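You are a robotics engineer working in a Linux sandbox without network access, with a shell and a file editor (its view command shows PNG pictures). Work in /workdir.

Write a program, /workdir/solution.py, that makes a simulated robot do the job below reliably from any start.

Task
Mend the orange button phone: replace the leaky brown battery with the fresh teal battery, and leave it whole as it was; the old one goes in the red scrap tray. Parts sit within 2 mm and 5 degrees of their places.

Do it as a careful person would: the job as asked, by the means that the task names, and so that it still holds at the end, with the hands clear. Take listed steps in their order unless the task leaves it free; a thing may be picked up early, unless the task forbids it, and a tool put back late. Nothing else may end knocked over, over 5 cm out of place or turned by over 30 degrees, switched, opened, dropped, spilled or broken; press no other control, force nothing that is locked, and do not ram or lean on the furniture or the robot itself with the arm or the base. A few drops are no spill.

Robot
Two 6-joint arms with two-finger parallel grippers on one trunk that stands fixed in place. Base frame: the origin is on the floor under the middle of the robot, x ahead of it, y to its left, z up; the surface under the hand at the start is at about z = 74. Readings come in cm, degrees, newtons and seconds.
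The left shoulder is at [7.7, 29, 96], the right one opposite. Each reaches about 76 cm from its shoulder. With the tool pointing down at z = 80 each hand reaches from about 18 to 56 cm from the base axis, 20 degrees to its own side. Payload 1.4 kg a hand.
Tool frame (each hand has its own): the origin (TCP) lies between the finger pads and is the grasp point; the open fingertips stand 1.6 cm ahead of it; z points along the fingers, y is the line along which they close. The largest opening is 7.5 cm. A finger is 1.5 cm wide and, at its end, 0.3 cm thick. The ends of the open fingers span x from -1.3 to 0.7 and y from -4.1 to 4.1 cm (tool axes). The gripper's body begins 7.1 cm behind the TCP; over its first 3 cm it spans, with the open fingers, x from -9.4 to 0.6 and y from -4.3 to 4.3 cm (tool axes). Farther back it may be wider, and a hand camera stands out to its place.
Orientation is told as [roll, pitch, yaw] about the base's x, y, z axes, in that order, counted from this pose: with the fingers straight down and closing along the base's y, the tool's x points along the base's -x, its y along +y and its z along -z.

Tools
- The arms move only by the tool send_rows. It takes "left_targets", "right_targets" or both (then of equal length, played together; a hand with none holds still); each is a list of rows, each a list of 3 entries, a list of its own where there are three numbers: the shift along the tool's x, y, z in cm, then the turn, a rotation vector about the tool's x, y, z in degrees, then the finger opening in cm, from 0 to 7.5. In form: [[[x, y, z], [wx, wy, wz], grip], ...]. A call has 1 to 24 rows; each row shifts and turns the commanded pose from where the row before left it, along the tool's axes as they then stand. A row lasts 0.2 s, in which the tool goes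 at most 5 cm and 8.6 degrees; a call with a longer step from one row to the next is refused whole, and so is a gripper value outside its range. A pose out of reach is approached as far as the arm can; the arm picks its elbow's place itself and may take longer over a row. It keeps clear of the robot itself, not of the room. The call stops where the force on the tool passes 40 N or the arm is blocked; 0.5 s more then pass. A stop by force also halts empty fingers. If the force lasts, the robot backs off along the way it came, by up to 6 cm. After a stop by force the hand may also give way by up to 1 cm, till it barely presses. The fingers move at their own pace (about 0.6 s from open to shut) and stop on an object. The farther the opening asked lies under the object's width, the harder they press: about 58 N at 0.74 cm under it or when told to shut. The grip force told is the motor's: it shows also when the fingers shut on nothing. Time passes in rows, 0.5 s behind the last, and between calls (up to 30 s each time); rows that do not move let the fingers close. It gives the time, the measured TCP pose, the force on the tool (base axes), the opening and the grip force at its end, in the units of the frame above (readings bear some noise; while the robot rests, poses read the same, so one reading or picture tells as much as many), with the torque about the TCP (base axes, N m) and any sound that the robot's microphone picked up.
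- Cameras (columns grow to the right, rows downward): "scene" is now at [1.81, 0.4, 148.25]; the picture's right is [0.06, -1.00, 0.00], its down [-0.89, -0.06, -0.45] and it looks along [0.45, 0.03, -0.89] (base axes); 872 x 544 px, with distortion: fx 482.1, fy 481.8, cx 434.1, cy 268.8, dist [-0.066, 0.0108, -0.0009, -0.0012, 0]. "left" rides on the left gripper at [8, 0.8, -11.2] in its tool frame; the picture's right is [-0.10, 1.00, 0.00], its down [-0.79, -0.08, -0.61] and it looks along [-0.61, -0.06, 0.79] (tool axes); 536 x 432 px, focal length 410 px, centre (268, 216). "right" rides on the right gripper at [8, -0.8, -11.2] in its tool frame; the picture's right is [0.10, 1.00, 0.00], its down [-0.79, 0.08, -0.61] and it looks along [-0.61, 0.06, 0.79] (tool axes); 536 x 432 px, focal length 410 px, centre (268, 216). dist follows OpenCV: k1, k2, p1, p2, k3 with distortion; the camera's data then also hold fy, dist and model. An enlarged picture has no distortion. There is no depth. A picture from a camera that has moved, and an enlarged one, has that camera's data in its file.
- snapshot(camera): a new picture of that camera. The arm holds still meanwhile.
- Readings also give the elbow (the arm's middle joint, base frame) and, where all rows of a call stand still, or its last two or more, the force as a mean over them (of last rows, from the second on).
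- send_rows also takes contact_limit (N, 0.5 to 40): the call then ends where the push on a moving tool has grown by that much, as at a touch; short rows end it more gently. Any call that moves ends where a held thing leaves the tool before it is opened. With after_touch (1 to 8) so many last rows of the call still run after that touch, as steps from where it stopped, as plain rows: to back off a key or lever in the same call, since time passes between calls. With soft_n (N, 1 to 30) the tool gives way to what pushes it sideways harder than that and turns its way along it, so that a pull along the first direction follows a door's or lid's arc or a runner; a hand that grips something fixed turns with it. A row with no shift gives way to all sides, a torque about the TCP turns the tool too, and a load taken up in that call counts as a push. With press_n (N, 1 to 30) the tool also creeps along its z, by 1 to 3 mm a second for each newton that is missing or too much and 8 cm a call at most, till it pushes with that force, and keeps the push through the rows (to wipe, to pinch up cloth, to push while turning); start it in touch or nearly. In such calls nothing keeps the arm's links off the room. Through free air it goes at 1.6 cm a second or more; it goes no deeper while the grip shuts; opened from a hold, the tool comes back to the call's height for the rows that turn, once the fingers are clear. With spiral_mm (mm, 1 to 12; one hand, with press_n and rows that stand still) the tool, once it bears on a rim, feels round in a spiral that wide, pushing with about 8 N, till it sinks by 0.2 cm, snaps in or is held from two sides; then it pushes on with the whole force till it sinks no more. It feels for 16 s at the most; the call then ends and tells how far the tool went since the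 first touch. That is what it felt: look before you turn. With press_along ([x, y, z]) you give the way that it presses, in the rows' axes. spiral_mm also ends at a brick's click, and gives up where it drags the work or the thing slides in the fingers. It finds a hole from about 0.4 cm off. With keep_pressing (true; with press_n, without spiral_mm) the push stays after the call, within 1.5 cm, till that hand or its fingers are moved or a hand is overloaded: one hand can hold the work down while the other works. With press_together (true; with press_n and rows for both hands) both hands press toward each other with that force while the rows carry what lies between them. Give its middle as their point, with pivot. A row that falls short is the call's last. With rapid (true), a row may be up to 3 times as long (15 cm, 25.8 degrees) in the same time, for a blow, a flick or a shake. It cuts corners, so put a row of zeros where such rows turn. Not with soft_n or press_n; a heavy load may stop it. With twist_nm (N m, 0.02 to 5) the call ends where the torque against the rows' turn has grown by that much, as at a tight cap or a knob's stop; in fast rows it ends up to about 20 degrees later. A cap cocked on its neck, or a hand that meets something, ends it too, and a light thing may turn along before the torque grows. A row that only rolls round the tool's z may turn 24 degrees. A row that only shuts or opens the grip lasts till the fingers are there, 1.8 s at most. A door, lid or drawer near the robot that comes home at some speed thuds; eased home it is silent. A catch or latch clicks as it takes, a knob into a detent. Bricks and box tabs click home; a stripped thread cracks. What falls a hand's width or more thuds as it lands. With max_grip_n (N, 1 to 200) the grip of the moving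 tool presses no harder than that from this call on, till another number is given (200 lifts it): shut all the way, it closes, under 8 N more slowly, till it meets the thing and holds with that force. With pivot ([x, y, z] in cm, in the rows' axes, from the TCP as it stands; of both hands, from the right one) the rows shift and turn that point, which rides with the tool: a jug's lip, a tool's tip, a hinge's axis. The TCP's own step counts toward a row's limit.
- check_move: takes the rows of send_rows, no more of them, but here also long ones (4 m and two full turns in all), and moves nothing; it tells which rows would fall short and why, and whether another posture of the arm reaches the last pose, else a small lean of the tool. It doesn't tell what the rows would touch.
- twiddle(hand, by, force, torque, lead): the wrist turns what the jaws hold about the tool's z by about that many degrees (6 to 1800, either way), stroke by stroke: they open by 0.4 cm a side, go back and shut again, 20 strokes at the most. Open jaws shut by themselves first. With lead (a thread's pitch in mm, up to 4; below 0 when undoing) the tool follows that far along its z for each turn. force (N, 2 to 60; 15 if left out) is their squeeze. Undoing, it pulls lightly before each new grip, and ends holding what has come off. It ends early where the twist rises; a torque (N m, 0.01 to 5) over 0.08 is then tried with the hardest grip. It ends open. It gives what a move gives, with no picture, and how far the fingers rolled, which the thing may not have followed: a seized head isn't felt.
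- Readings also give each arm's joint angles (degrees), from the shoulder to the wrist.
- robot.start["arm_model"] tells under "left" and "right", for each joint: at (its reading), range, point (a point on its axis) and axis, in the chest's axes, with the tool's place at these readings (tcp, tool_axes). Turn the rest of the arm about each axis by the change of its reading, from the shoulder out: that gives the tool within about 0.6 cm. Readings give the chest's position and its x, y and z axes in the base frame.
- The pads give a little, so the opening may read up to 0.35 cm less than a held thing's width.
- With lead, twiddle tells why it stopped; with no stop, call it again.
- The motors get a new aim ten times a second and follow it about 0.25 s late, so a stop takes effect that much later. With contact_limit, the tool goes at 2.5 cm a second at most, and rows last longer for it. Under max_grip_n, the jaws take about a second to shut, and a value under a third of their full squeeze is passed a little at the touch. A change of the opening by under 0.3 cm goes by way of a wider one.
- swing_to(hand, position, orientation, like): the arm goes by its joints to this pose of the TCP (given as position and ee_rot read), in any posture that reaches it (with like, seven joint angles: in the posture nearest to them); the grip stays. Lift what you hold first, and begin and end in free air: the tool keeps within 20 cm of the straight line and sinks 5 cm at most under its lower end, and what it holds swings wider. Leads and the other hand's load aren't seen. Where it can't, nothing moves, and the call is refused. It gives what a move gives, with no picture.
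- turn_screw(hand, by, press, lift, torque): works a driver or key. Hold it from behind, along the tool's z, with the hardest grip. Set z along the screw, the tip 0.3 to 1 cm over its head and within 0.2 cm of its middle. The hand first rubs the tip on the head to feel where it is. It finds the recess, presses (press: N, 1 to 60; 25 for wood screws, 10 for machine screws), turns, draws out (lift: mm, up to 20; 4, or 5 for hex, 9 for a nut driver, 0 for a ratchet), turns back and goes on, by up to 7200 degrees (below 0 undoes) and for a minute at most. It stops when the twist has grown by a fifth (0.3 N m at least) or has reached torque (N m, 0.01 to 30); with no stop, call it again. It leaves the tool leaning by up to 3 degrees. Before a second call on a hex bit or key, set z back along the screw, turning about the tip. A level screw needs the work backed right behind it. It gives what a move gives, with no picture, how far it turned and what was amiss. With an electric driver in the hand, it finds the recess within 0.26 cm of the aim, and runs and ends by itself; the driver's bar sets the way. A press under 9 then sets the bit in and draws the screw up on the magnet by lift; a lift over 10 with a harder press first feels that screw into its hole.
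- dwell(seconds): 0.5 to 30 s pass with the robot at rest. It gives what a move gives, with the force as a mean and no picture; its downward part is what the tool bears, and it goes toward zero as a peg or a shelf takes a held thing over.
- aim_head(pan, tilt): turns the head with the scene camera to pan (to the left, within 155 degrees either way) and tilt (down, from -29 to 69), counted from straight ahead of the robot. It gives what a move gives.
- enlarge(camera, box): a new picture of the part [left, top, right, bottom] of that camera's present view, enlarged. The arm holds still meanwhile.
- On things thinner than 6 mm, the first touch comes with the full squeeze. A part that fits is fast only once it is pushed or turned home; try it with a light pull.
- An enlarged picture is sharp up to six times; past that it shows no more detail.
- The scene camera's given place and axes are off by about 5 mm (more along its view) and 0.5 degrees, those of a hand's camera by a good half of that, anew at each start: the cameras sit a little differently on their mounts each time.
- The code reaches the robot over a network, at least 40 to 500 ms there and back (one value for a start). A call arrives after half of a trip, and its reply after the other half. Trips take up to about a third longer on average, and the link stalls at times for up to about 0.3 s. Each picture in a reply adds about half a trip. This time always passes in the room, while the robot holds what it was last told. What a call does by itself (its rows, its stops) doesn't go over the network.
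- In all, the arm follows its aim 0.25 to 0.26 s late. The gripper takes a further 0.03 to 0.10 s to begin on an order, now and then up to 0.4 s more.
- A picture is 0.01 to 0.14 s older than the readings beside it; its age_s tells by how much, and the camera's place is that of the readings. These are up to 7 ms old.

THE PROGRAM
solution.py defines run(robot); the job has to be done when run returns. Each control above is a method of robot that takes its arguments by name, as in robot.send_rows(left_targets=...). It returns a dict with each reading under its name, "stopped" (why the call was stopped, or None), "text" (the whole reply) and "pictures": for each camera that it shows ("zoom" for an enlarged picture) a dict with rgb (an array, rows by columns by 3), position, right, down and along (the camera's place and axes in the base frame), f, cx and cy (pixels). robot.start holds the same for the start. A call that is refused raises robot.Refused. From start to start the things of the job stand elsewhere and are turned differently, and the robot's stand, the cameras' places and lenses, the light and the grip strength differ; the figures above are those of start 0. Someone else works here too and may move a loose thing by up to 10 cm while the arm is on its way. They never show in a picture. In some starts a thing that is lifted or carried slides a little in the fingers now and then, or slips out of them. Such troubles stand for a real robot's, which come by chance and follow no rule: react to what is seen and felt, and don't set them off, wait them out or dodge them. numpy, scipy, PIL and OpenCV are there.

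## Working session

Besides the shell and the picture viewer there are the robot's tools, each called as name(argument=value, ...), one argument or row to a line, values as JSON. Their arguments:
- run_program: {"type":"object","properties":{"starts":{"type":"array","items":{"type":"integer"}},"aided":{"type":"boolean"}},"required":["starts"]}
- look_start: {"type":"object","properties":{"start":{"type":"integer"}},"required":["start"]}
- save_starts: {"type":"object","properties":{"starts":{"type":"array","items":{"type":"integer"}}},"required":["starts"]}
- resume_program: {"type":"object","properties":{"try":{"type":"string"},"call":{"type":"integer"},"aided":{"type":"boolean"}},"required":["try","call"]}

Start 0 reads:
clock: 0.0
left_position: [30.49, 13.4, 96.36]
left_ee_rot: [-0.3, 0.0, -0.2]
left_ft_force: [0.7, 0.2, 0.4]
left_moment: [-0.04, -0.02, 0.01]
left_width: 7.53
left_finger_force: 0.0
left_joint angles: [29.8, 13.3, 0.0, 93.4, 73.1, 89.7, 29.5]
left_elbow: [12.92, 25.98, 121.93]
right_position: [29.23, -16.11, 99.23]
right_ee_rot: [0.2, 0.0, 0.0]
right_ft_force: [0.4, 0.3, -0.9]
right_moment: [0.02, -0.01, -0.02]
right_width: 7.49
right_finger_force: 0.0
right_joint angles: [26.6, 8.0, 0.0, 93.2, 78.7, 89.9, 26.6]
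right_elbow: [11.14, -27.44, 122.2]
chest position: [0.0, 0.0, 96.01]
chest axes: [[1.0, -0.0004, 0.0], [0.0004, 1.0, 0.0], [0.0, 0.0, 1.0]]
head pan, tilt: [3.6, 63.4]
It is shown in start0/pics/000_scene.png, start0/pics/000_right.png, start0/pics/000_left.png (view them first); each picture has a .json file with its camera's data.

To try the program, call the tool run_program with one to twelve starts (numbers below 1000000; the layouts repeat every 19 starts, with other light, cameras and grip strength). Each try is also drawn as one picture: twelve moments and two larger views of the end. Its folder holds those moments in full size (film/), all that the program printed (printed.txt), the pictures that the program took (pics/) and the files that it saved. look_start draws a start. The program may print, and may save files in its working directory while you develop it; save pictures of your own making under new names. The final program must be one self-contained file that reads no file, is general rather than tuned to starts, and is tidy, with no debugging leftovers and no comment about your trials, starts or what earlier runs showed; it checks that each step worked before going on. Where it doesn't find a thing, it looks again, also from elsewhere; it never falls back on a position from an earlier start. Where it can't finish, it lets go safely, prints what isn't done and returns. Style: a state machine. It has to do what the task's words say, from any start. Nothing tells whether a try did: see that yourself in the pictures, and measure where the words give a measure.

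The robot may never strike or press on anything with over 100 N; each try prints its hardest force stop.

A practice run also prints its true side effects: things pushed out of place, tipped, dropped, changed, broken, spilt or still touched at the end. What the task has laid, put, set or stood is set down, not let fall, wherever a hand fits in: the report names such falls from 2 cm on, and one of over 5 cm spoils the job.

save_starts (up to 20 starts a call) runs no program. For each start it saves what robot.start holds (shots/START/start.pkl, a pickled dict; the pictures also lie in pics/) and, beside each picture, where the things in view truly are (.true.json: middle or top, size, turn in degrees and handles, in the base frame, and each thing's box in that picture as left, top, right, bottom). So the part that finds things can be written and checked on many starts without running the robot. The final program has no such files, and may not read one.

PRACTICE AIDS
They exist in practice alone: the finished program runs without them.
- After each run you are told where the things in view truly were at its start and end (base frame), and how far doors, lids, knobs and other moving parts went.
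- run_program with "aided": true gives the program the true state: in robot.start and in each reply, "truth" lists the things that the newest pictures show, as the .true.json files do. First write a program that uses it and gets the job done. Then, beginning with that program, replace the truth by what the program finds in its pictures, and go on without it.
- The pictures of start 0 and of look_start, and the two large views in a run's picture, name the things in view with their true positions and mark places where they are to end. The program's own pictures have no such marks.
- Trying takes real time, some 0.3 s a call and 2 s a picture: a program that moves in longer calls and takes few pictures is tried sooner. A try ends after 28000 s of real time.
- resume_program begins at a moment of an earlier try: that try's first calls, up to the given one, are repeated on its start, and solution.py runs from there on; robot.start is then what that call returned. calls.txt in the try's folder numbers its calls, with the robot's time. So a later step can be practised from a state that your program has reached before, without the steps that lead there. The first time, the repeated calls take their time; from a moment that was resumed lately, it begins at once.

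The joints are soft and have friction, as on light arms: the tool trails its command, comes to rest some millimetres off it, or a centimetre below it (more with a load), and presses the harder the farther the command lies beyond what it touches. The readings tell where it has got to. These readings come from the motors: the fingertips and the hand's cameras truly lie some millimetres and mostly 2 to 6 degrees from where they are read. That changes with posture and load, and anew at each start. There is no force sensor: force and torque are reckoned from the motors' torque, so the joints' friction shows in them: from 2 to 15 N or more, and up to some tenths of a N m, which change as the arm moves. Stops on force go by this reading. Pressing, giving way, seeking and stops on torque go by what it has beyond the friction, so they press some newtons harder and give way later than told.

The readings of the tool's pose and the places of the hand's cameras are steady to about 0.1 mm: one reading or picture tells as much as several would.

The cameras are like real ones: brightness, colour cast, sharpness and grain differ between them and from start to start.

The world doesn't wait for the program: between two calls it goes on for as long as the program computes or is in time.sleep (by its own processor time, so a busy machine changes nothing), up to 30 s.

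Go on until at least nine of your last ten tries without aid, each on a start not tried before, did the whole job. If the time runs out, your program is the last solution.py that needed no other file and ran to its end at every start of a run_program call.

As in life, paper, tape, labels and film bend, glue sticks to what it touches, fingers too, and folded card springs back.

```bash
cd /workdir; ls -laR . | head -50; cat start0/pics/*.json; nproc; free -g; python3 -c "import cv2, scipy, numpy; print(cv2.__version__, scipy.__version__, numpy.__version__)"
```

```text
.:
total 16
drwxr-xr-x  4 agent agent 4096 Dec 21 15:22 .
drwxr-xr-x 22 root  root  4096 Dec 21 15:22 ..
drwxr-xr-x  2 agent agent 4096 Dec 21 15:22 pics
drwxr-xr-x  3 agent agent 4096 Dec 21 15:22 start0

./pics:
total 8
drwxr-xr-x 2 agent agent 4096 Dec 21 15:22 .
drwxr-xr-x 4 agent agent 4096 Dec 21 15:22 ..

./start0:
total 12
drwxr-xr-x 3 agent agent 4096 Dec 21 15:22 .
drwxr-xr-x 4 agent agent 4096 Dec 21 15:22 ..
drwxr-xr-x 2 agent agent 4096 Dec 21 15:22 pics

./start0/pics:
total 1116
drwxr-xr-x 2 agent agent   4096 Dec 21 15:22 .
drwxr-xr-x 3 agent agent   4096 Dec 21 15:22 ..
-rw-r--r-- 1 agent agent    198 Jan  1  1970 000_left.json
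-rw-r--r-- 1 agent agent 276911 Jan  1  1970 000_left.png
-rw-r--r-- 1 agent agent    195 Jan  1  1970 000_right.json
-rw-r--r-- 1 agent agent 288566 Jan  1  1970 000_right.png
-rw-r--r-- 1 agent agent    272 Jan  1  1970 000_scene.json
-rw-r--r-- 1 agent agent 549277 Jan  1  1970 000_scene.png
{"position": [22.45, 14.22, 107.54], "right": [0.1025, 0.9947, -0.0049], "down": [0.7857, -0.0779, 0.6137], "along": [0.6101, -0.0668, -0.7895], "f": 409.8, "cx": 268.0, "cy": 216.0, "age_s": 0.027}{"position": [21.26, -17.0, 110.38], "right": [-0.0967, 0.9953, 0.0032], "down": [0.7857, 0.0743, 0.6141], "along": [0.611, 0.0619, -0.7892], "f": 409.8, "cx": 268.0, "cy": 216.0, "age_s": 0.036}{"position": [1.81, 0.4, 148.25], "right": [0.0623, -0.9981, 0.0], "down": [-0.8927, -0.0558, -0.4472], "along": [0.4463, 0.0279, -0.8944], "f": 482.1, "cx": 434.1, "cy": 268.8, "fy": 481.8, "dist": [-0.066, 0.0108, -0.0009, -0.0012, 0], "model": "radial", "age_s": 0.053}2
               total        used        free      shared  buff/cache   available
Mem:               3           0           3           0           0           3
Swap:              0           0           0
4.12.0 1.16.1 2.3.5
```

View /workdir/start0/pics/000_scene.png

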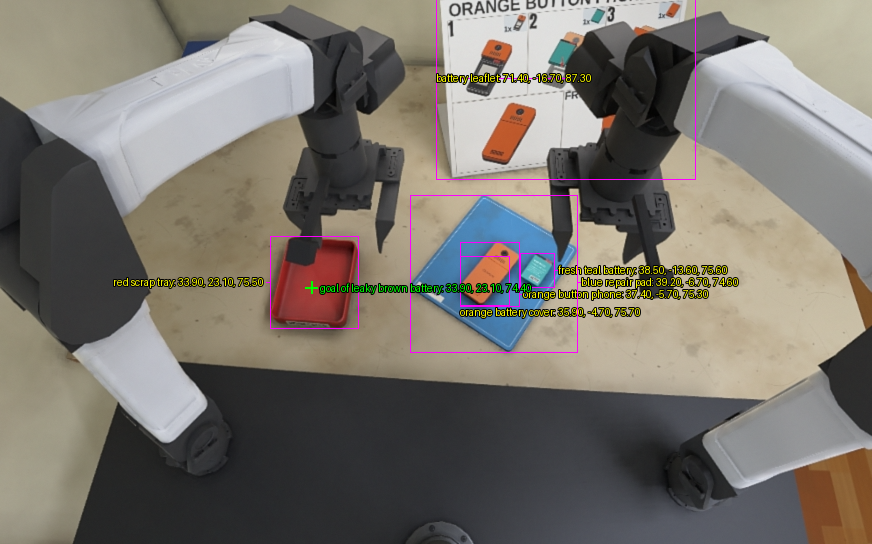

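View /workdir/start0/pics/000_right.png

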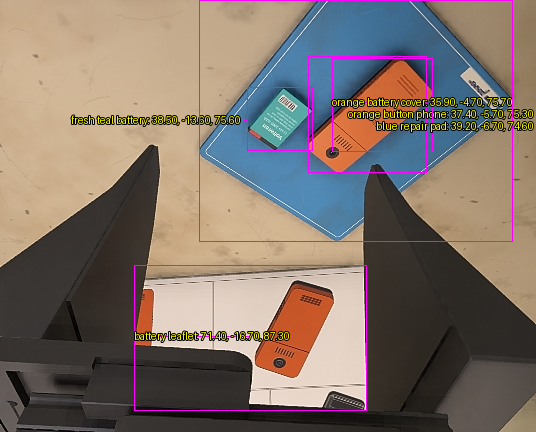

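View /workdir/start0/pics/000_left.png

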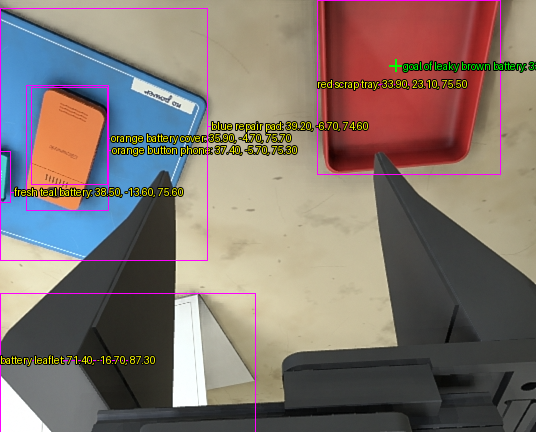

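save_starts(
  starts=[0,1,2,3,4,5,6,7,8,9,10,11,12,13,14,15,16,17,18],
)

```text
shots/0: start.pkl, pics/000_scene.true.json, pics/000_right.true.json, pics/000_left.true.json
shots/1: start.pkl, pics/000_scene.true.json, pics/000_right.true.json, pics/000_left.true.json
shots/2: start.pkl, pics/000_scene.true.json, pics/000_right.true.json, pics/000_left.true.json
shots/3: start.pkl, pics/000_scene.true.json, pics/000_right.true.json, pics/000_left.true.json
shots/4: start.pkl, pics/000_scene.true.json, pics/000_right.true.json, pics/000_left.true.json
shots/5: start.pkl, pics/000_scene.true.json, pics/000_right.true.json, pics/000_left.true.json
shots/6: start.pkl, pics/000_scene.true.json, pics/000_right.true.json, pics/000_left.true.json
shots/7: start.pkl, pics/000_scene.true.json, pics/000_right.true.json, pics/000_left.true.json
shots/8: start.pkl, pics/000_scene.true.json, pics/000_right.true.json, pics/000_left.true.json
shots/9: start.pkl, pics/000_scene.true.json, pics/000_right.true.json, pics/000_left.true.json
shots/10: start.pkl, pics/000_scene.true.json, pics/000_right.true.json, pics/000_left.true.json
shots/11: start.pkl, pics/000_scene.true.json, pics/000_right.true.json, pics/000_left.true.json
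shots/12: start.pkl, pics/000_scene.true.json, pics/000_right.true.json, pics/000_left.true.json
shots/13: start.pkl, pics/000_scene.true.json, pics/000_right.true.json, pics/000_left.true.json
shots/14: start.pkl, pics/000_scene.true.json, pics/000_right.true.json, pics/000_left.true.json
shots/15: start.pkl, pics/000_scene.true.json, pics/000_right.true.json, pics/000_left.true.json
shots/16: start.pkl, pics/000_scene.true.json, pics/000_right.true.json, pics/000_left.true.json
shots/17: start.pkl, pics/000_scene.true.json, pics/000_right.true.json, pics/000_left.true.json
shots/18: start.pkl, pics/000_scene.true.json, pics/000_right.true.json, pics/000_left.true.json
```

```bash
cd /workdir; ls -R shots/0; cat shots/0/pics/000_scene.true.json; echo; python3 -c "
import pickle
s=pickle.load(open('shots/0/start.pkl','rb'))
for k,v in s.items():
    if k=='pictures':
        for c,p in v.items(): print(c,{a:(b if a!='rgb' else b.shape) for a,b in p.items()})
    else: print(k,':',v)
"
```

```text
shots/0:
pics
start.pkl

shots/0/pics:
000_left.json
000_left.png
000_left.true.json
000_right.json
000_right.png
000_right.true.json
000_scene.json
000_scene.png
000_scene.true.json
{"time_s": 0.0, "things": [{"name": "orange button phone", "centre": [37.4, -5.7, 75.3], "size": [4.8, 11.2, 1.5], "yaw": -124.0, "tilt": 0, "foot_top_z": [74.6, 76.1], "box": [460, 242, 519, 306]}, {"name": "fresh teal battery", "centre": [38.5, -13.6, 75.6], "size": [3.4, 5.3, 0.6], "yaw": -122.0, "tilt": 0, "foot_top_z": [75.3, 75.8], "box": [520, 253, 554, 287]}, {"name": "orange battery cover", "centre": [35.9, -4.7, 75.7], "size": [4.8, 7.6, 0.8], "yaw": -124.0, "tilt": 0, "foot_top_z": [75.3, 76.1], "box": [460, 256, 509, 305]}, {"name": "scrap", "top": [33.9, 23.1, 74.4], "size": [11.4, 14.4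], "yaw": -90.0}, {"name": "red scrap tray", "centre": [33.9, 23.1, 75.5], "size": [12.0, 15.0, 3.0], "yaw": -90.0, "tilt": 0, "foot_top_z": [74.0, 77.0], "box": [270, 236, 358, 328]}, {"name": "blue repair pad", "centre": [39.2, -6.7, 74.6], "size": [20.0, 23.0, 1.3], "yaw": -122.0, "tilt": 0, "foot_top_z": [74.0, 75.3], "box": [410, 195, 577, 352]}, {"name": "battery leaflet", "centre": [71.4, -16.7, 87.3], "size": [42.0, 19.3, 26.5], "yaw": -77.0, "tilt": 0, "foot_top_z": [74.0, 100.5], "box": [436, -23, 695, 179]}]}
stopped : None
text : clock: 0.0
left_position: [30.49, 13.4, 96.36]
left_ee_rot: [-0.3, 0.0, -0.2]
left_ft_force: [0.7, 0.2, 0.4]
left_moment: [-0.04, -0.02, 0.01]
left_width: 7.53
left_finger_force: 0.0
left_joint angles: [29.8, 13.3, 0.0, 93.4, 73.1, 89.7, 29.5]
left_elbow: [12.92, 25.98, 121.93]
right_position: [29.23, -16.11, 99.23]
right_ee_rot: [0.2, 0.0, 0.0]
right_ft_force: [0.4, 0.3, -0.9]
right_moment: [0.02, -0.01, -0.02]
right_width: 7.49
right_finger_force: 0.0
right_joint angles: [26.6, 8.0, 0.0, 93.2, 78.7, 89.9, 26.6]
right_elbow: [11.14, -27.44, 122.2]
chest position: [0.0, 0.0, 96.01]
chest axes: [[1.0, -0.0004, 0.0], [0.0004, 1.0, 0.0], [0.0, 0.0, 1.0]]
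head pan, tilt: [3.6, 63.4]
clock : 0.0
left_position : [30.49, 13.4, 96.36]
left_ee_rot : [-0.3, 0.0, -0.2]
left_ft_force : [0.7, 0.2, 0.4]
left_moment : [-0.04, -0.02, 0.01]
left_width : 7.53
left_finger_force : 0.0
left_joint angles : [29.8, 13.3, 0.0, 93.4, 73.1, 89.7, 29.5]
left_elbow : [12.92, 25.98, 121.93]
right_position : [29.23, -16.11, 99.23]
right_ee_rot : [0.2, 0.0, 0.0]
right_ft_force : [0.4, 0.3, -0.9]
right_moment : [0.02, -0.01, -0.02]
right_width : 7.49
right_finger_force : 0.0
right_joint angles : [26.6, 8.0, 0.0, 93.2, 78.7, 89.9, 26.6]
right_elbow : [11.14, -27.44, 122.2]
chest position : [0.0, 0.0, 96.01]
chest axes : [[1.0, -0.0004, 0.0], [0.0004, 1.0, 0.0], [0.0, 0.0, 1.0]]
head pan, tilt : [3.6, 63.4]
scene {'position': array([  1.81,   0.4 , 148.25]), 'right': array([ 0.0623, -0.9981,  0.    ]), 'down': array([-0.8927, -0.0558, -0.4472]), 'along': array([ 0.4463,  0.0279, -0.8944]), 'f': 482.1, 'cx': 434.1, 'cy': 268.8, 'fy': 481.8, 'dist': array([-0.066 ,  0.0108, -0.0009, -0.0012,  0.    ]), 'model': 'radial', 'age_s': 0.053, 'rgb': (544, 872, 3)}
right {'position': array([ 21.26, -17.  , 110.38]), 'right': array([-0.0967,  0.9953,  0.0032]), 'down': array([0.7857, 0.0743, 0.6141]), 'along': array([ 0.611 ,  0.0619, -0.7892]), 'f': 409.8, 'cx': 268.0, 'cy': 216.0, 'age_s': 0.036, 'rgb': (432, 536, 3)}
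left {'position': array([ 22.45,  14.22, 107.54]), 'right': array([ 0.1025,  0.9947, -0.0049]), 'down': array([ 0.7857, -0.0779,  0.6137]), 'along': array([ 0.6101, -0.0668, -0.7895]), 'f': 409.8, 'cx': 268.0, 'cy': 216.0, 'age_s': 0.027, 'rgb': (432, 536, 3)}
arm_model : {'left': {'at': [29.76, 13.29, 0.0, 93.43, 73.15, 89.73, 29.54], 'range': [[-148.0, 173.0], [-88.0, 118.0], [0.0, 0.0], [2.0, 175.0], [-88.0, 88.0], [2.0, 178.0], [-118.0, 118.0]], 'point': [[6.0, 30.0, -4.09], [7.74, 29.01, 0.0], [7.74, 29.01, 0.0], [13.0, 25.99, 25.69], [34.87, 13.49, 24.39], [38.32, 11.52, 17.0], [34.89, 13.47, 13.46]], 'axis': [[0.0, 0.0, -1.0], [0.4963, 0.8681, 0.0], [0.0, 0.0, 0.0], [0.4963, 0.8681, 0.0], [0.4963, 0.8681, 0.0], [0.8681, -0.4963, 0.0024], [0.0003, 0.0052, 1.0]], 'slides': [False, False, False, False, False, False, False], 'tcp': [30.48, 13.41, 0.36], 'tool_axes': [[-1.0, 0.0038, 0.0003], [0.0038, 1.0, -0.0052], [-0.0003, -0.0052, -1.0]]}, 'right': {'at': [26.61, 8.03, 0.0, 93.18, 78.69, 89.85, 26.59], 'range': [[-148.0, 173.0], [-88.0, 118.0], [0.0, 0.0], [2.0, 175.0], [-88.0, 88.0], [2.0, 178.0], [-118.0, 118.0]], 'point': [[6.0, -30.0, -4.09], [7.79, -29.1, 0.0], [7.79, -29.1, 0.0], [11.08, -27.45, 26.14], [33.61, -16.16, 27.26], [37.16, -14.39, 19.87], [33.63, -16.15, 16.33]], 'axis': [[0.0, 0.0, 1.0], [-0.4479, 0.8941, 0.0], [0.0, 0.0, 0.0], [-0.4479, 0.8941, 0.0], [-0.4479, 0.8941, 0.0], [-0.8941, -0.4479, -0.0018], [0.0005, 0.0031, -1.0]], 'slides': [False, False, False, False, False, False, False], 'tcp': [29.23, -16.11, 3.23], 'tool_axes': [[-1.0, -0.0003, -0.0005], [-0.0003, 1.0, 0.0031], [0.0005, 0.0031, -1.0]]}}
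```

```bash
cd /workdir; mkdir -p v; python3 -c "
import pickle, numpy as np, cv2
ims=[]
for i in range(19):
    s=pickle.load(open(f'shots/{i}/start.pkl','rb'))
    im=s['pictures']['scene']['rgb'][:,:,::-1].copy()
    cv2.putText(im,str(i),(10,530),0,1.2,(0,255,255),2)
    ims.append(im)
ims.append(ims[0]*0)
for j in range(5):
    g=np.vstack([np.hstack(ims[j*4:j*4+2]),np.hstack(ims[j*4+2:j*4+4])])
    cv2.imwrite(f'v/sheet{j}.jpg',g)
"
```

```text
(no output)
```

View /workdir/v/sheet0.jpg

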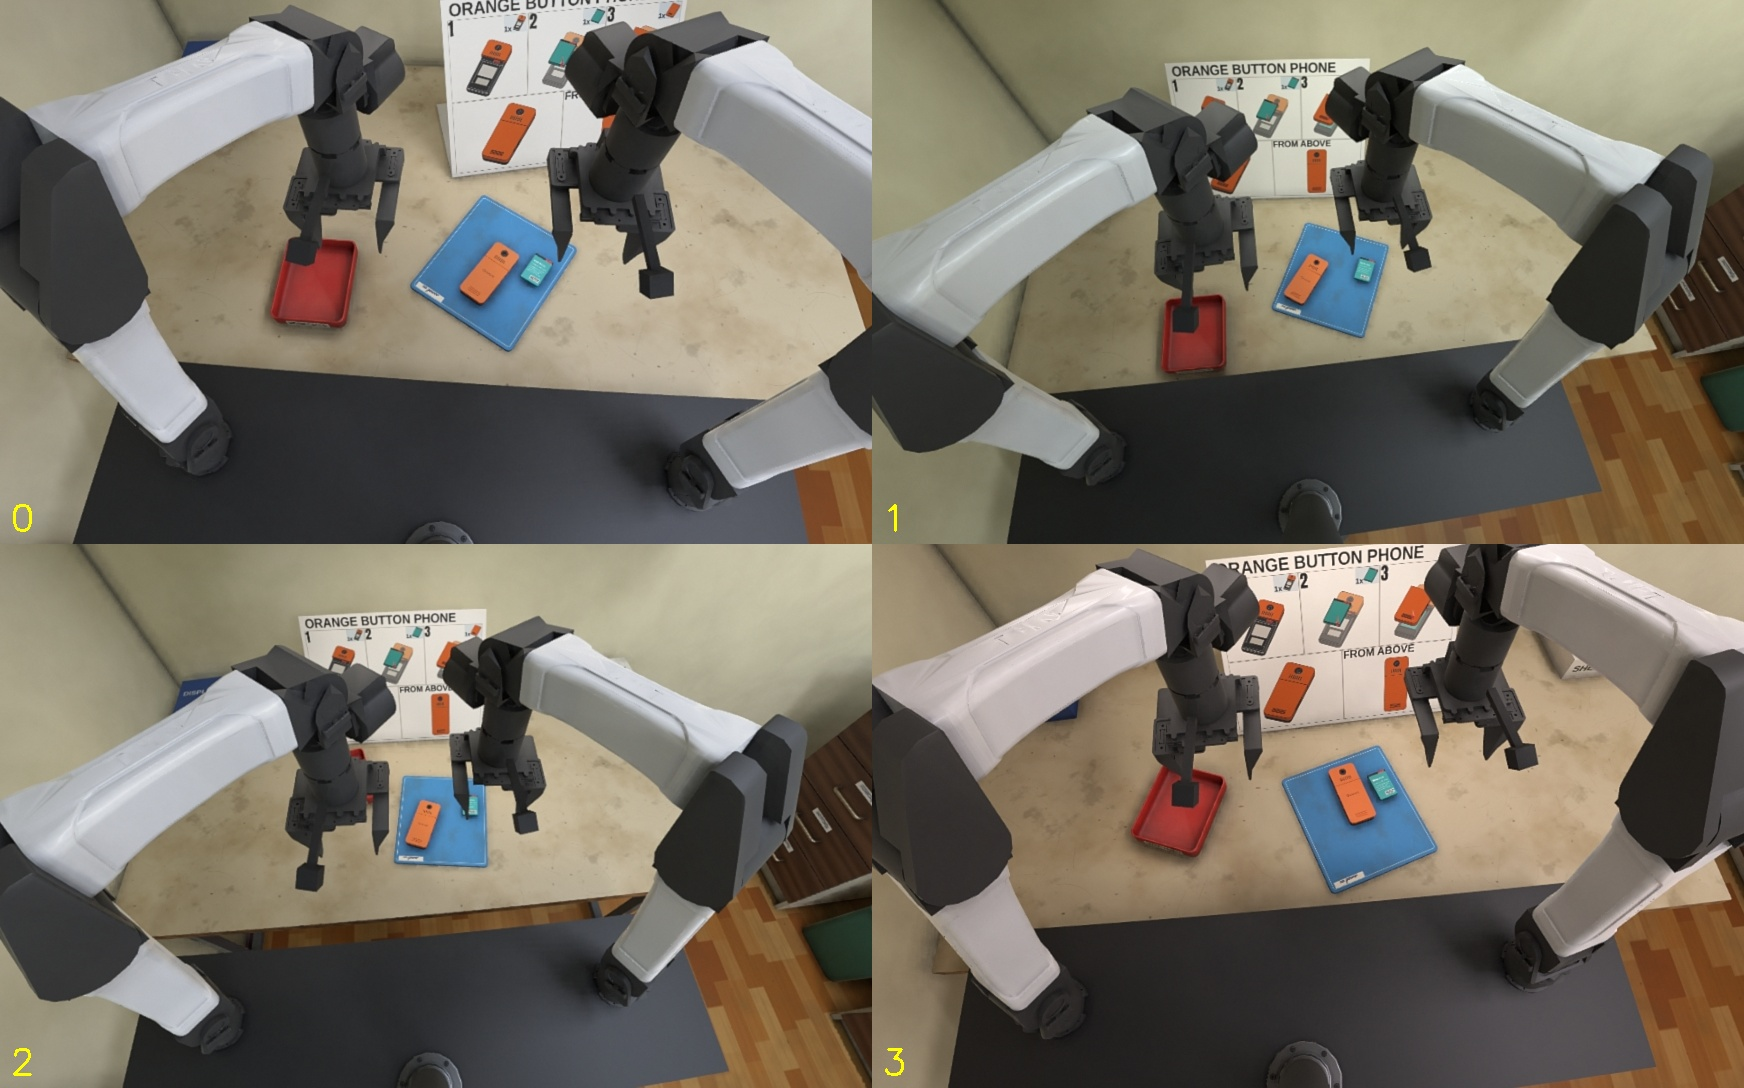

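View /workdir/v/sheet1.jpg

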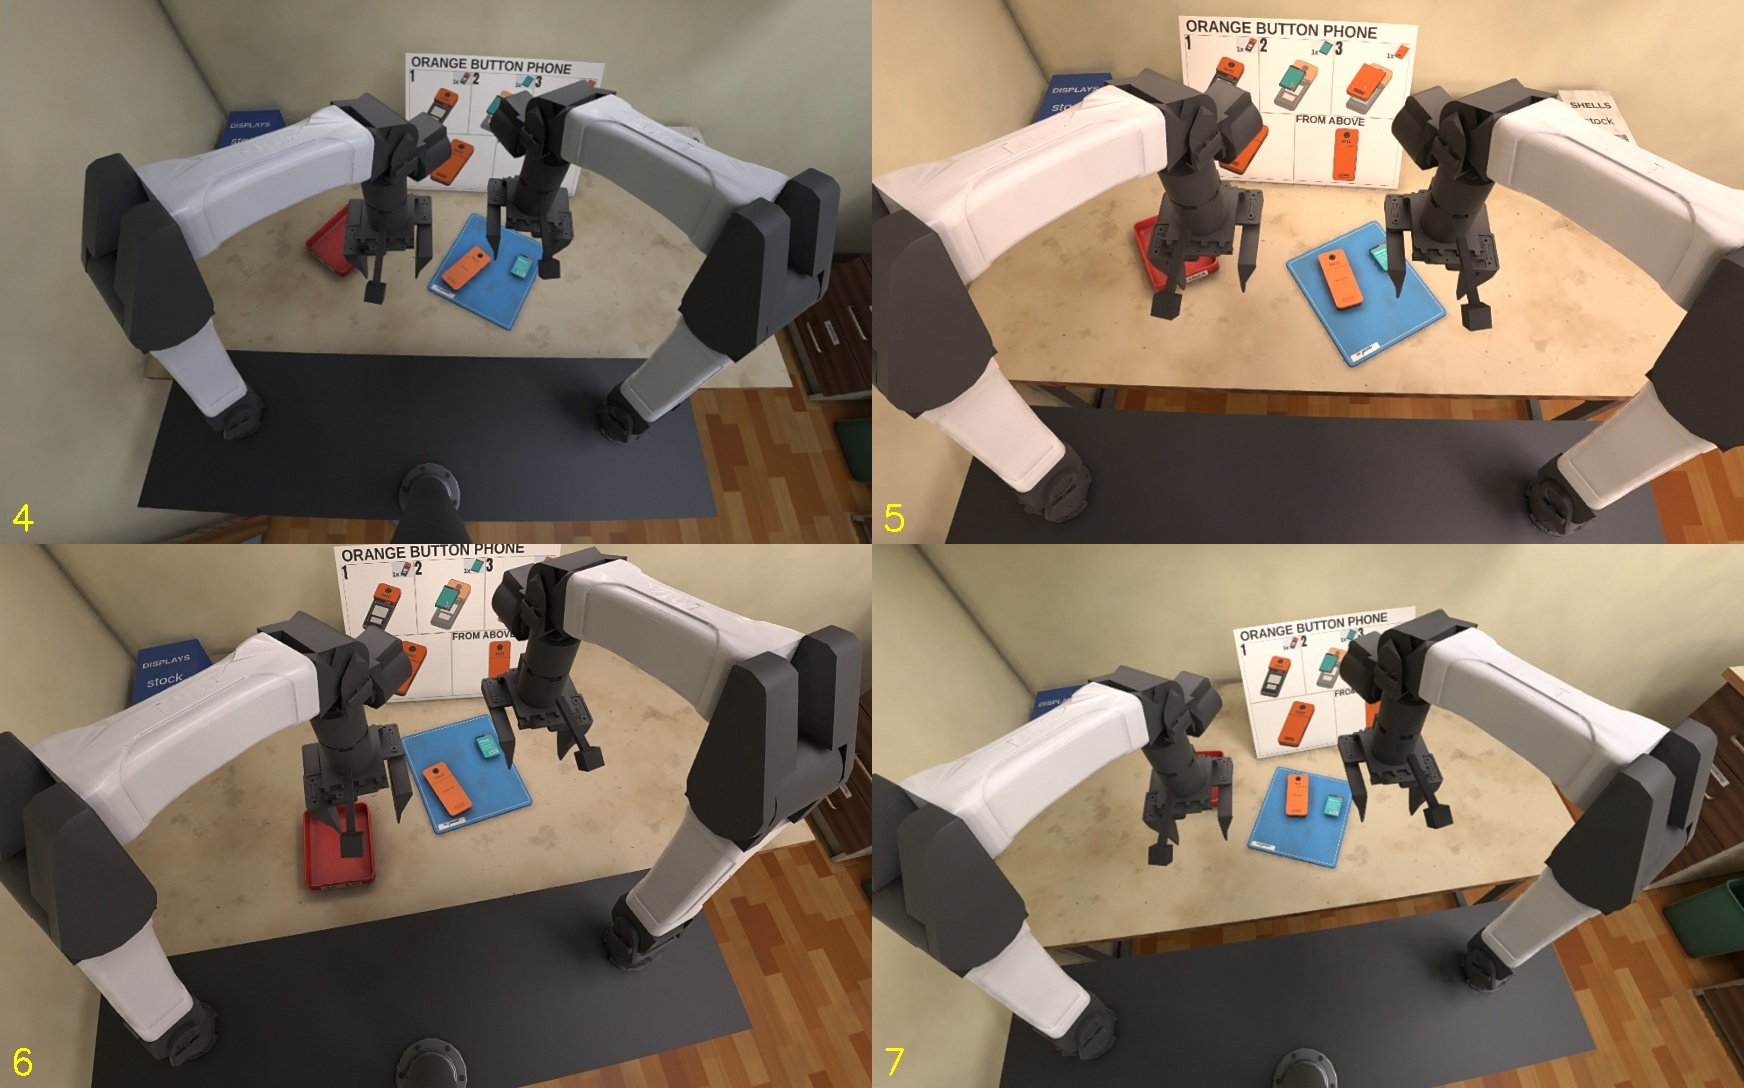

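```bash
cd /workdir; python3 -c "
import json,pickle
for i in range(19):
    t=json.load(open(f'shots/{i}/pics/000_scene.true.json'))
    s=pickle.load(open(f'shots/{i}/start.pkl','rb'))
    print(i, s['left_position'],s['right_position'],s['head pan, tilt'],s['chest position'])
    for th in t['things']:
        if 'centre' in th: print('   ',th['name'],th['centre'],th['size'],th['yaw'],th['foot_top_z'])
"
```

```text
0 [30.49, 13.4, 96.36] [29.23, -16.11, 99.23] [3.6, 63.4] [0.0, 0.0, 96.01]
    orange button phone [37.4, -5.7, 75.3] [4.8, 11.2, 1.5] -124.0 [74.6, 76.1]
    fresh teal battery [38.5, -13.6, 75.6] [3.4, 5.3, 0.6] -122.0 [75.3, 75.8]
    orange battery cover [35.9, -4.7, 75.7] [4.8, 7.6, 0.8] -124.0 [75.3, 76.1]
    red scrap tray [33.9, 23.1, 75.5] [12.0, 15.0, 3.0] -90.0 [74.0, 77.0]
    blue repair pad [39.2, -6.7, 74.6] [20.0, 23.0, 1.3] -122.0 [74.0, 75.3]
    battery leaflet [71.4, -16.7, 87.3] [42.0, 19.3, 26.5] -77.0 [74.0, 100.5]
1 [25.53, 10.0, 100.6] [30.04, -14.61, 99.47] [-6.3, 62.4] [0.02, -0.01, 96.01]
    orange button phone [37.1, -4.2, 75.3] [4.8, 11.2, 1.5] -127.0 [74.6, 76.1]
    fresh teal battery [37.8, -16.9, 75.6] [3.4, 5.3, 0.6] -115.0 [75.3, 75.8]
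    orange battery cover [35.7, -3.2, 75.7] [4.8, 7.6, 0.8] -127.0 [75.3, 76.1]
    blue repair pad [37.7, -10.0, 74.6] [20.0, 23.0, 1.3] -115.0 [74.0, 75.3]
    red scrap tray [27.7, 19.2, 75.5] [12.0, 15.0, 3.0] -91.0 [74.0, 77.0]
    battery leaflet [69.7, -0.2, 87.3] [42.0, 19.3, 26.5] -95.0 [74.0, 100.5]
2 [25.84, 8.75, 101.44] [30.69, -12.9, 99.82] [-5.3, 59.6] [0.0, 0.01, 96.01]
    orange button phone [42.8, -2.8, 75.3] [4.8, 11.2, 1.5] -113.0 [74.6, 76.1]
    fresh teal battery [46.6, -13.8, 75.6] [3.4, 5.3, 0.6] -98.0 [75.3, 75.8]
    orange battery cover [41.2, -2.1, 75.7] [4.8, 7.6, 0.8] -113.0 [75.3, 76.1]
    blue repair pad [44.5, -7.2, 74.6] [20.0, 23.0, 1.3] -98.0 [74.0, 75.3]
    red scrap tray [56.4, 14.7, 75.5] [12.0, 15.0, 3.0] -77.0 [74.0, 77.0]
3 [32.37, 8.52, 96.3] [32.0, -23.09, 96.38] [-4.8, 65.2] [0.01, -0.01, 96.0]
    orange button phone [38.1, -11.9, 75.3] [4.8, 11.2, 1.5] -75.0 [74.6, 76.1]
    fresh teal battery [39.3, -17.6, 75.6] [3.4, 5.3, 0.6] -72.0 [75.3, 75.8]
    orange battery cover [36.4, -12.4, 75.7] [4.8, 7.6, 0.8] -75.0 [75.3, 76.1]
    red scrap tray [37.7, 18.1, 75.5] [12.0, 15.0, 3.0] -111.0 [74.0, 77.0]
    blue repair pad [34.5, -12.6, 74.6] [20.0, 23.0, 1.3] -72.0 [74.0, 75.3]
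    battery leaflet [63.7, -12.1, 87.3] [42.0, 19.3, 26.5] -87.0 [74.0, 100.5]
4 [26.64, 6.39, 96.34] [30.26, -13.6, 96.38] [1.4, 63.3] [0.01, -0.01, 96.0]
    orange button phone [38.1, -7.1, 75.3] [4.8, 11.2, 1.5] -136.0 [74.6, 76.1]
    fresh teal battery [38.9, -19.4, 75.6] [3.4, 5.3, 0.6] -118.0 [75.3, 75.8]
    orange battery cover [36.8, -5.9, 75.7] [4.8, 7.6, 0.8] -136.0 [75.3, 76.1]
    blue repair pad [39.1, -12.5, 74.6] [20.0, 23.0, 1.3] -118.0 [74.0, 75.3]
    red scrap tray [45.0, 19.9, 75.5] [12.0, 15.0, 3.0] -127.0 [74.0, 77.0]
    battery leaflet [69.5, -14.0, 87.3] [42.0, 19.3, 26.5] -92.0 [74.0, 100.5]
5 [30.43, 13.31, 96.32] [29.88, -14.91, 96.35] [1.6, 59.6] [-0.02, -0.0, 96.0]
    orange button phone [42.8, -4.7, 75.3] [4.8, 11.2, 1.5] -71.0 [74.6, 76.1]
    fresh teal battery [47.5, -12.9, 75.6] [3.4, 5.3, 0.6] -59.0 [75.3, 75.8]
    orange battery cover [41.1, -5.3, 75.7] [4.8, 7.6, 0.8] -71.0 [75.3, 76.1]
    blue repair pad [41.7, -9.1, 74.6] [20.0, 23.0, 1.3] -59.0 [74.0, 75.3]
    red scrap tray [48.6, 25.4, 75.5] [12.0, 15.0, 3.0] -63.0 [74.0, 77.0]
6 [27.22, 2.47, 96.4] [32.76, -21.94, 96.36] [-10.5, 64.4] [0.01, -0.01, 96.0]
    orange button phone [41.1, -11.3, 75.3] [4.8, 11.2, 1.5] -71.0 [74.6, 76.1]
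    fresh teal battery [49.3, -21.3, 75.6] [3.4, 5.3, 0.6] -81.0 [75.3, 75.8]
    orange battery cover [39.4, -11.9, 75.7] [4.8, 7.6, 0.8] -71.0 [75.3, 76.1]
    red scrap tray [33.2, 10.1, 75.5] [12.0, 15.0, 3.0] -92.0 [74.0, 77.0]
    blue repair pad [45.4, -15.6, 74.6] [20.0, 23.0, 1.3] -81.0 [74.0, 75.3]
    battery leaflet [73.1, -18.0, 87.3] [42.0, 19.3, 26.5] -96.0 [74.0, 100.5]
7 [31.22, 11.67, 96.37] [28.59, -17.16, 101.01] [-8.3, 59.0] [-0.0, -0.01, 96.0]
    orange button phone [50.0, -6.2, 75.3] [4.8, 11.2, 1.5] -100.0 [74.6, 76.1]
    fresh teal battery [45.8, -14.0, 75.6] [3.4, 5.3, 0.6] -113.0 [75.3, 75.8]
    orange battery cover [48.2, -5.9, 75.7] [4.8, 7.6, 0.8] -100.0 [75.3, 76.1]
    blue repair pad [45.5, -7.1, 74.6] [20.0, 23.0, 1.3] -113.0 [74.0, 75.3]
    red scrap tray [58.2, 16.9, 75.5] [12.0, 15.0, 3.0] -97.0 [74.0, 77.0]
8 [27.28, -2.51, 96.47] [27.95, -37.79, 96.35] [-24.2, 71.5] [0.01, 0.01, 95.99]
    orange button phone [31.0, -16.6, 75.3] [4.8, 11.2, 1.5] -128.0 [74.6, 76.1]
    fresh teal battery [29.8, -29.6, 75.6] [3.4, 5.3, 0.6] -125.0 [75.3, 75.8]
    orange battery cover [29.6, -15.5, 75.7] [4.8, 7.6, 0.8] -128.0 [75.3, 76.1]
    red scrap tray [26.4, 6.1, 75.5] [12.0, 15.0, 3.0] -55.0 [74.0, 77.0]
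    blue repair pad [30.8, -22.8, 74.6] [20.0, 23.0, 1.3] -125.0 [74.0, 75.3]
    battery leaflet [65.6, -15.9, 87.3] [42.0, 19.3, 26.5] -85.0 [74.0, 100.5]
9 [30.35, 13.63, 96.37] [30.78, -12.72, 99.38] [3.1, 67.4] [0.02, -0.0, 96.0]
    orange button phone [38.0, -1.7, 75.3] [4.8, 11.2, 1.5] -85.0 [74.6, 76.1]
    fresh teal battery [45.1, -8.6, 75.6] [3.4, 5.3, 0.6] -75.0 [75.3, 75.8]
    orange battery cover [36.2, -1.9, 75.7] [4.8, 7.6, 0.8] -85.0 [75.3, 76.1]
    red scrap tray [25.4, 19.5, 75.5] [12.0, 15.0, 3.0] -71.0 [74.0, 77.0]
    blue repair pad [40.6, -3.4, 74.6] [20.0, 23.0, 1.3] -75.0 [74.0, 75.3]
    battery leaflet [68.6, -6.1, 87.3] [42.0, 19.3, 26.5] -84.0 [74.0, 100.5]
10 [27.21, -1.12, 96.43] [26.27, -29.37, 96.3] [-5.0, 62.4] [-0.0, -0.01, 96.0]
    orange button phone [39.6, -19.3, 75.3] [4.8, 11.2, 1.5] -81.0 [74.6, 76.1]
    fresh teal battery [49.0, -25.5, 75.6] [3.4, 5.3, 0.6] -75.0 [75.3, 75.8]
    orange battery cover [37.8, -19.6, 75.7] [4.8, 7.6, 0.8] -81.0 [75.3, 76.1]
    red scrap tray [38.9, 5.0, 75.5] [12.0, 15.0, 3.0] -103.0 [74.0, 77.0]
    blue repair pad [44.5, -20.3, 74.6] [20.0, 23.0, 1.3] -75.0 [74.0, 75.3]
11 [26.67, 5.74, 99.09] [33.01, -21.63, 96.36] [0.4, 61.4] [0.01, 0.02, 95.98]
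    orange button phone [42.0, -8.7, 75.3] [4.8, 11.2, 1.5] -114.0 [74.6, 76.1]
    fresh teal battery [41.6, -16.2, 75.6] [3.4, 5.3, 0.6] -105.0 [75.3, 75.8]
    orange battery cover [40.4, -8.0, 75.7] [4.8, 7.6, 0.8] -114.0 [75.3, 76.1]
    blue repair pad [40.3, -9.5, 74.6] [20.0, 23.0, 1.3] -105.0 [74.0, 75.3]
    red scrap tray [40.6, 16.3, 75.5] [12.0, 15.0, 3.0] -84.0 [74.0, 77.0]
    battery leaflet [66.7, -10.3, 87.3] [42.0, 19.3, 26.5] -92.0 [74.0, 100.5]
12 [26.46, 6.42, 96.33] [34.22, -19.64, 96.35] [14.3, 67.8] [0.01, -0.01, 96.0]
    orange button phone [32.2, -8.9, 75.3] [4.8, 11.2, 1.5] -65.0 [74.6, 76.1]
    fresh teal battery [36.8, -15.3, 75.6] [3.4, 5.3, 0.6] -53.0 [75.3, 75.8]
    orange battery cover [30.5, -9.6, 75.7] [4.8, 7.6, 0.8] -65.0 [75.3, 76.1]
    red scrap tray [32.8, 11.9, 75.5] [12.0, 15.0, 3.0] -97.0 [74.0, 77.0]
    blue repair pad [30.6, -12.2, 74.6] [20.0, 23.0, 1.3] -53.0 [74.0, 75.3]
    battery leaflet [58.5, -16.9, 87.3] [42.0, 19.3, 26.5] -93.0 [74.0, 100.5]
13 [35.51, 28.63, 96.36] [27.17, -2.74, 96.33] [11.2, 65.3] [0.01, 0.01, 96.01]
    orange button phone [43.5, 9.7, 75.3] [4.8, 11.2, 1.5] -76.0 [74.6, 76.1]
    fresh teal battery [45.6, -1.4, 75.6] [3.4, 5.3, 0.6] -87.0 [75.3, 75.8]
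    orange battery cover [41.7, 9.2, 75.7] [4.8, 7.6, 0.8] -76.0 [75.3, 76.1]
    red scrap tray [23.7, 26.4, 75.5] [12.0, 15.0, 3.0] -87.0 [74.0, 77.0]
    blue repair pad [42.3, 4.6, 74.6] [20.0, 23.0, 1.3] -87.0 [74.0, 75.3]
    battery leaflet [67.4, -11.3, 87.3] [42.0, 19.3, 26.5] -90.0 [74.0, 100.5]
14 [27.19, -1.42, 96.44] [31.46, -36.45, 99.49] [-11.1, 65.4] [-0.0, -0.0, 96.0]
    orange button phone [34.5, -15.7, 75.3] [4.8, 11.2, 1.5] -84.0 [74.6, 76.1]
    fresh teal battery [39.6, -26.2, 75.6] [3.4, 5.3, 0.6] -98.0 [75.3, 75.8]
    orange battery cover [32.8, -15.9, 75.7] [4.8, 7.6, 0.8] -84.0 [75.3, 76.1]
    red scrap tray [35.6, 10.1, 75.5] [12.0, 15.0, 3.0] -84.0 [74.0, 77.0]
    blue repair pad [37.5, -19.6, 74.6] [20.0, 23.0, 1.3] -98.0 [74.0, 75.3]
    battery leaflet [62.9, -25.4, 87.3] [42.0, 19.3, 26.5] -88.0 [74.0, 100.5]
15 [30.76, 12.4, 96.29] [30.07, -14.55, 96.38] [-4.7, 68.2] [-0.01, -0.0, 96.01]
    orange button phone [40.7, -4.9, 75.3] [4.8, 11.2, 1.5] -104.0 [74.6, 76.1]
    fresh teal battery [39.6, -15.9, 75.6] [3.4, 5.3, 0.6] -103.0 [75.3, 75.8]
    orange battery cover [39.0, -4.5, 75.7] [4.8, 7.6, 0.8] -104.0 [75.3, 76.1]
    red scrap tray [28.8, 18.3, 75.5] [12.0, 15.0, 3.0] -67.0 [74.0, 77.0]
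    blue repair pad [38.1, -9.1, 74.6] [20.0, 23.0, 1.3] -103.0 [74.0, 75.3]
    battery leaflet [65.6, -21.7, 87.3] [42.0, 19.3, 26.5] -88.0 [74.0, 100.5]
16 [26.47, 6.48, 96.38] [32.78, -22.18, 96.38] [1.7, 61.1] [-0.02, -0.01, 96.0]
    orange button phone [38.1, -6.4, 75.3] [4.8, 11.2, 1.5] -121.0 [74.6, 76.1]
    fresh teal battery [42.1, -16.7, 75.6] [3.4, 5.3, 0.6] -107.0 [75.3, 75.8]
    orange battery cover [36.6, -5.5, 75.7] [4.8, 7.6, 0.8] -121.0 [75.3, 76.1]
    blue repair pad [41.0, -9.9, 74.6] [20.0, 23.0, 1.3] -107.0 [74.0, 75.3]
    red scrap tray [45.4, 14.2, 75.5] [12.0, 15.0, 3.0] -58.0 [74.0, 77.0]
    battery leaflet [73.2, -12.9, 87.3] [42.0, 19.3, 26.5] -97.0 [74.0, 100.5]
17 [30.48, 13.58, 96.36] [30.06, -14.39, 96.34] [10.3, 64.3] [-0.02, -0.0, 95.99]
    orange button phone [37.3, -4.2, 75.3] [4.8, 11.2, 1.5] -113.0 [74.6, 76.1]
    fresh teal battery [39.4, -13.2, 75.6] [3.4, 5.3, 0.6] -122.0 [75.3, 75.8]
    orange battery cover [35.6, -3.5, 75.7] [4.8, 7.6, 0.8] -113.0 [75.3, 76.1]
    red scrap tray [35.1, 17.3, 75.5] [12.0, 15.0, 3.0] -87.0 [74.0, 77.0]
    blue repair pad [40.2, -6.3, 74.6] [20.0, 23.0, 1.3] -122.0 [74.0, 75.3]
    battery leaflet [68.5, -5.6, 87.3] [42.0, 19.3, 26.5] -85.0 [74.0, 100.5]
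18 [27.32, 2.05, 96.42] [28.81, -26.85, 96.31] [8.4, 63.9] [0.01, -0.01, 96.0]
    orange button phone [41.6, -17.7, 75.3] [4.8, 11.2, 1.5] -97.0 [74.6, 76.1]
    fresh teal battery [41.4, -25.3, 75.6] [3.4, 5.3, 0.6] -107.0 [75.3, 75.8]
    orange battery cover [39.8, -17.5, 75.7] [4.8, 7.6, 0.8] -97.0 [75.3, 76.1]
    blue repair pad [40.4, -18.5, 74.6] [20.0, 23.0, 1.3] -107.0 [74.0, 75.3]
    red scrap tray [35.8, 15.9, 75.5] [12.0, 15.0, 3.0] -72.0 [74.0, 77.0]
    battery leaflet [68.1, -9.5, 87.3] [42.0, 19.3, 26.5] -94.0 [74.0, 100.5]
```

```bash
cd /workdir; cat > solution.py <<'EOF'
import numpy as np, cv2, pickle
from scipy.spatial.transform import Rotation as Rot
R0=np.diag([-1.,1,-1])
def pose(r,h):
    return np.array(r[h+'_position']), Rot.from_euler('xyz',r[h+'_ee_rot'],degrees=True).as_matrix()@R0
def run(robot):
    print(robot.start.keys())
    print(robot.start.get('truth'))
    print([m for m in dir(robot) if not m.startswith('_')])
    r=robot.enlarge(camera='scene',box=[300,0,560,200])
    print(r['text'], r.keys())
    print({k:(v if k!='rgb' else v.shape) for k,v in r['pictures']['zoom'].items()})
    r=robot.enlarge(camera='scene',box=[300,20,430,120])
    r=robot.enlarge(camera='scene',box=[410,20,560,120])
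    r=robot.enlarge(camera='scene',box=[410,220,580,370])
    r=robot.enlarge(camera='scene',box=[425,240,515,320])
    r=robot.send_rows(right_targets=[[[0,0,1],[0,0,0],7.5]]*8)
    print(r['text'], r.keys(), r['pictures'].keys())
    r=robot.snapshot(camera='right')
    print(r['text'], r.keys(), r['pictures'].keys())
EOF
```

```text
(no output)
```

run_program(
  starts=[5],
  aided=true,
)

```text
start 5: the program ran to its end; ended at 3 s after 7 calls; force stops 0; side effects: none; picture: runs/002_start5/film.png
truly, at the start (base frame, cm): orange button phone middle [42.8, -4.7, 75.3], turned -71.0 degrees; fresh teal battery middle [47.5, -12.9, 75.6], turned -59.0 degrees; orange battery cover middle [41.1, -5.3, 75.7], turned -71.0 degrees; blue repair pad middle [41.7, -9.1, 74.6], turned -59.0 degrees; red scrap tray middle [48.6, 25.4, 75.5], turned -63.0 degrees
truly, at the end (base frame, cm): orange button phone middle [42.8, -4.7, 75.3], turned -71.0 degrees; fresh teal battery middle [47.5, -12.9, 75.6], turned -59.0 degrees; orange battery cover middle [41.1, -5.3, 75.7], turned -71.0 degrees; blue repair pad middle [41.7, -9.1, 74.6], turned -59.0 degrees; red scrap tray middle [48.6, 25.4, 75.5], turned -63.0 degrees
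st position', 'chest axes', 'head pan, tilt', 'truth', 'pictures', 'arm_model'])
[{'name': 'orange button phone', 'centre': [42.8, -4.7, 75.3], 'size': [4.8, 11.2, 1.5], 'yaw': -71.0, 'tilt': 0, 'foot_top_z': [74.6, 76.1]}, {'name': 'fresh teal battery', 'centre': [47.5, -12.9, 75.6], 'size': [3.4, 5.3, 0.6], 'yaw': -59.0, 'tilt': 0, 'foot_top_z': [75.3, 75.8]}, {'name': 'orange battery cover', 'centre': [41.1, -5.3, 75.7], 'size': [4.8, 7.6, 0.8], 'yaw': -71.0, 'tilt': 0, 'foot_top_z': [75.3, 76.1]}, {'name': 'blue repair pad', 'centre': [41.7, -9.1, 74.6], 'size': [20.0, 23.0, 1.3], 'yaw': -59.0, 'tilt': 0, 'foot_top_z': [74.0, 75.3]}, {'name': 'red scrap tray', 'centre': [48.6, 25.4, 75.5], 'size': [12.0, 15.0, 3.0], 'yaw': -63.0, 'tilt': 0, 'foot_top_z': [74.0, 77.0]}]
['Refused', 'start']
2.64 times; it has an f, cx and cy of its own dict_keys(['stopped', 'text', '2.64 times; it has an f, cx and cy of its own', 'truth', 'pictures'])
{'position': array([  2.29,   0.2 , 148.7 ]), 'right': array([ 0.0285, -0.9996,  0.    ]), 'down': array([-0.862 , -0.0246, -0.5062]), 'along': array([ 0.506 ,  0.0144, -0.8624]), 'f': 1258.2, 'cx': 446.2, 'cy': 726.7, 'age_s': 0.109, 'rgb': (545, 872, 3)}
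clock: 3.0
left_position: [30.43, 13.32, 96.32]
left_ee_rot: [0.0, 0.5, -0.3]
left_ft_force: [-0.8, -0.7, 0.2]
left_moment: [-0.01, -0.01, 0.01]
left_width: 7.49
left_finger_force: 0.1
left_joint angles: [30.0, 13.8, 0.0, 93.0, 73.7, 89.8, 29.7]
left_elbow: [13.23, 25.85, 121.55]
right_position: [30.01, -14.83, 88.57]
right_ee_rot: [0.4, -0.3, -0.1]
right_ft_force: [0.0, 0.6, 1.7]
right_moment: [-0.03, 0.02, -0.02]
right_width: 7.5
right_finger_force: 0.1
right_joint angles: [28.0, 14.1, 0.0, 110.5, 54.9, 89.8, 28.0]
right_elbow: [13.36, -25.82, 121.6]
right joints allow a turn about the tool's z of: [90.0, -150.0]
chest position: [-0.02, -0.0, 96.0]
chest axes: [[1.0, 0.0, 0.0], [0.0, 1.0, 0.0], [0.0, 0.0, 1.0]]
head pan, tilt: [1.6, 59.6] dict_keys(['stopped', 'text', 'clock', 'left_position', 'left_ee_rot', 'left_ft_force', 'left_moment', 'left_width', 'left_finger_force', 'left_joint angles', 'left_elbow', 'right_position', 'right_ee_rot', 'right_ft_force', 'right_moment', 'right_width', 'right_finger_force', 'right_joint angles', 'right_elbow', "right joints allow a turn about the tool's z of", 'chest position', 'chest axes', 'head pan, tilt', 'truth', 'pictures']) dict_keys([])
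taken dict_keys(['stopped', 'text', 'taken', 'truth', 'pictures']) dict_keys(['right'])
```

```bash
cd /workdir; ls -R runs/002_start5; cat runs/002_start5/calls.txt
```

```text
runs/002_start5:
calls.txt
film
film.png
pics
printed.txt
solution.py

runs/002_start5/film:
00_0s.png
01_0s.png
02_0s.png
03_0s.png
04_0s.png
05_0s.png
06_3s.png
07_3s.png
08_3s.png
09_3s.png
10_3s.png
11_3s.png

runs/002_start5/pics:
000_left.json
000_left.png
000_right.json
000_right.png
000_scene.json
000_scene.png
001_zoom.json
001_zoom.png
002_zoom.json
002_zoom.png
003_zoom.json
003_zoom.png
004_zoom.json
004_zoom.png
005_zoom.json
005_zoom.png
007_right.json
007_right.png
1 0.1 s enlarge
2 0.3 s enlarge
3 0.5 s enlarge
4 0.6 s enlarge
5 0.8 s enlarge
6 3.0 s send_rows
7 3.1 s snapshot
```

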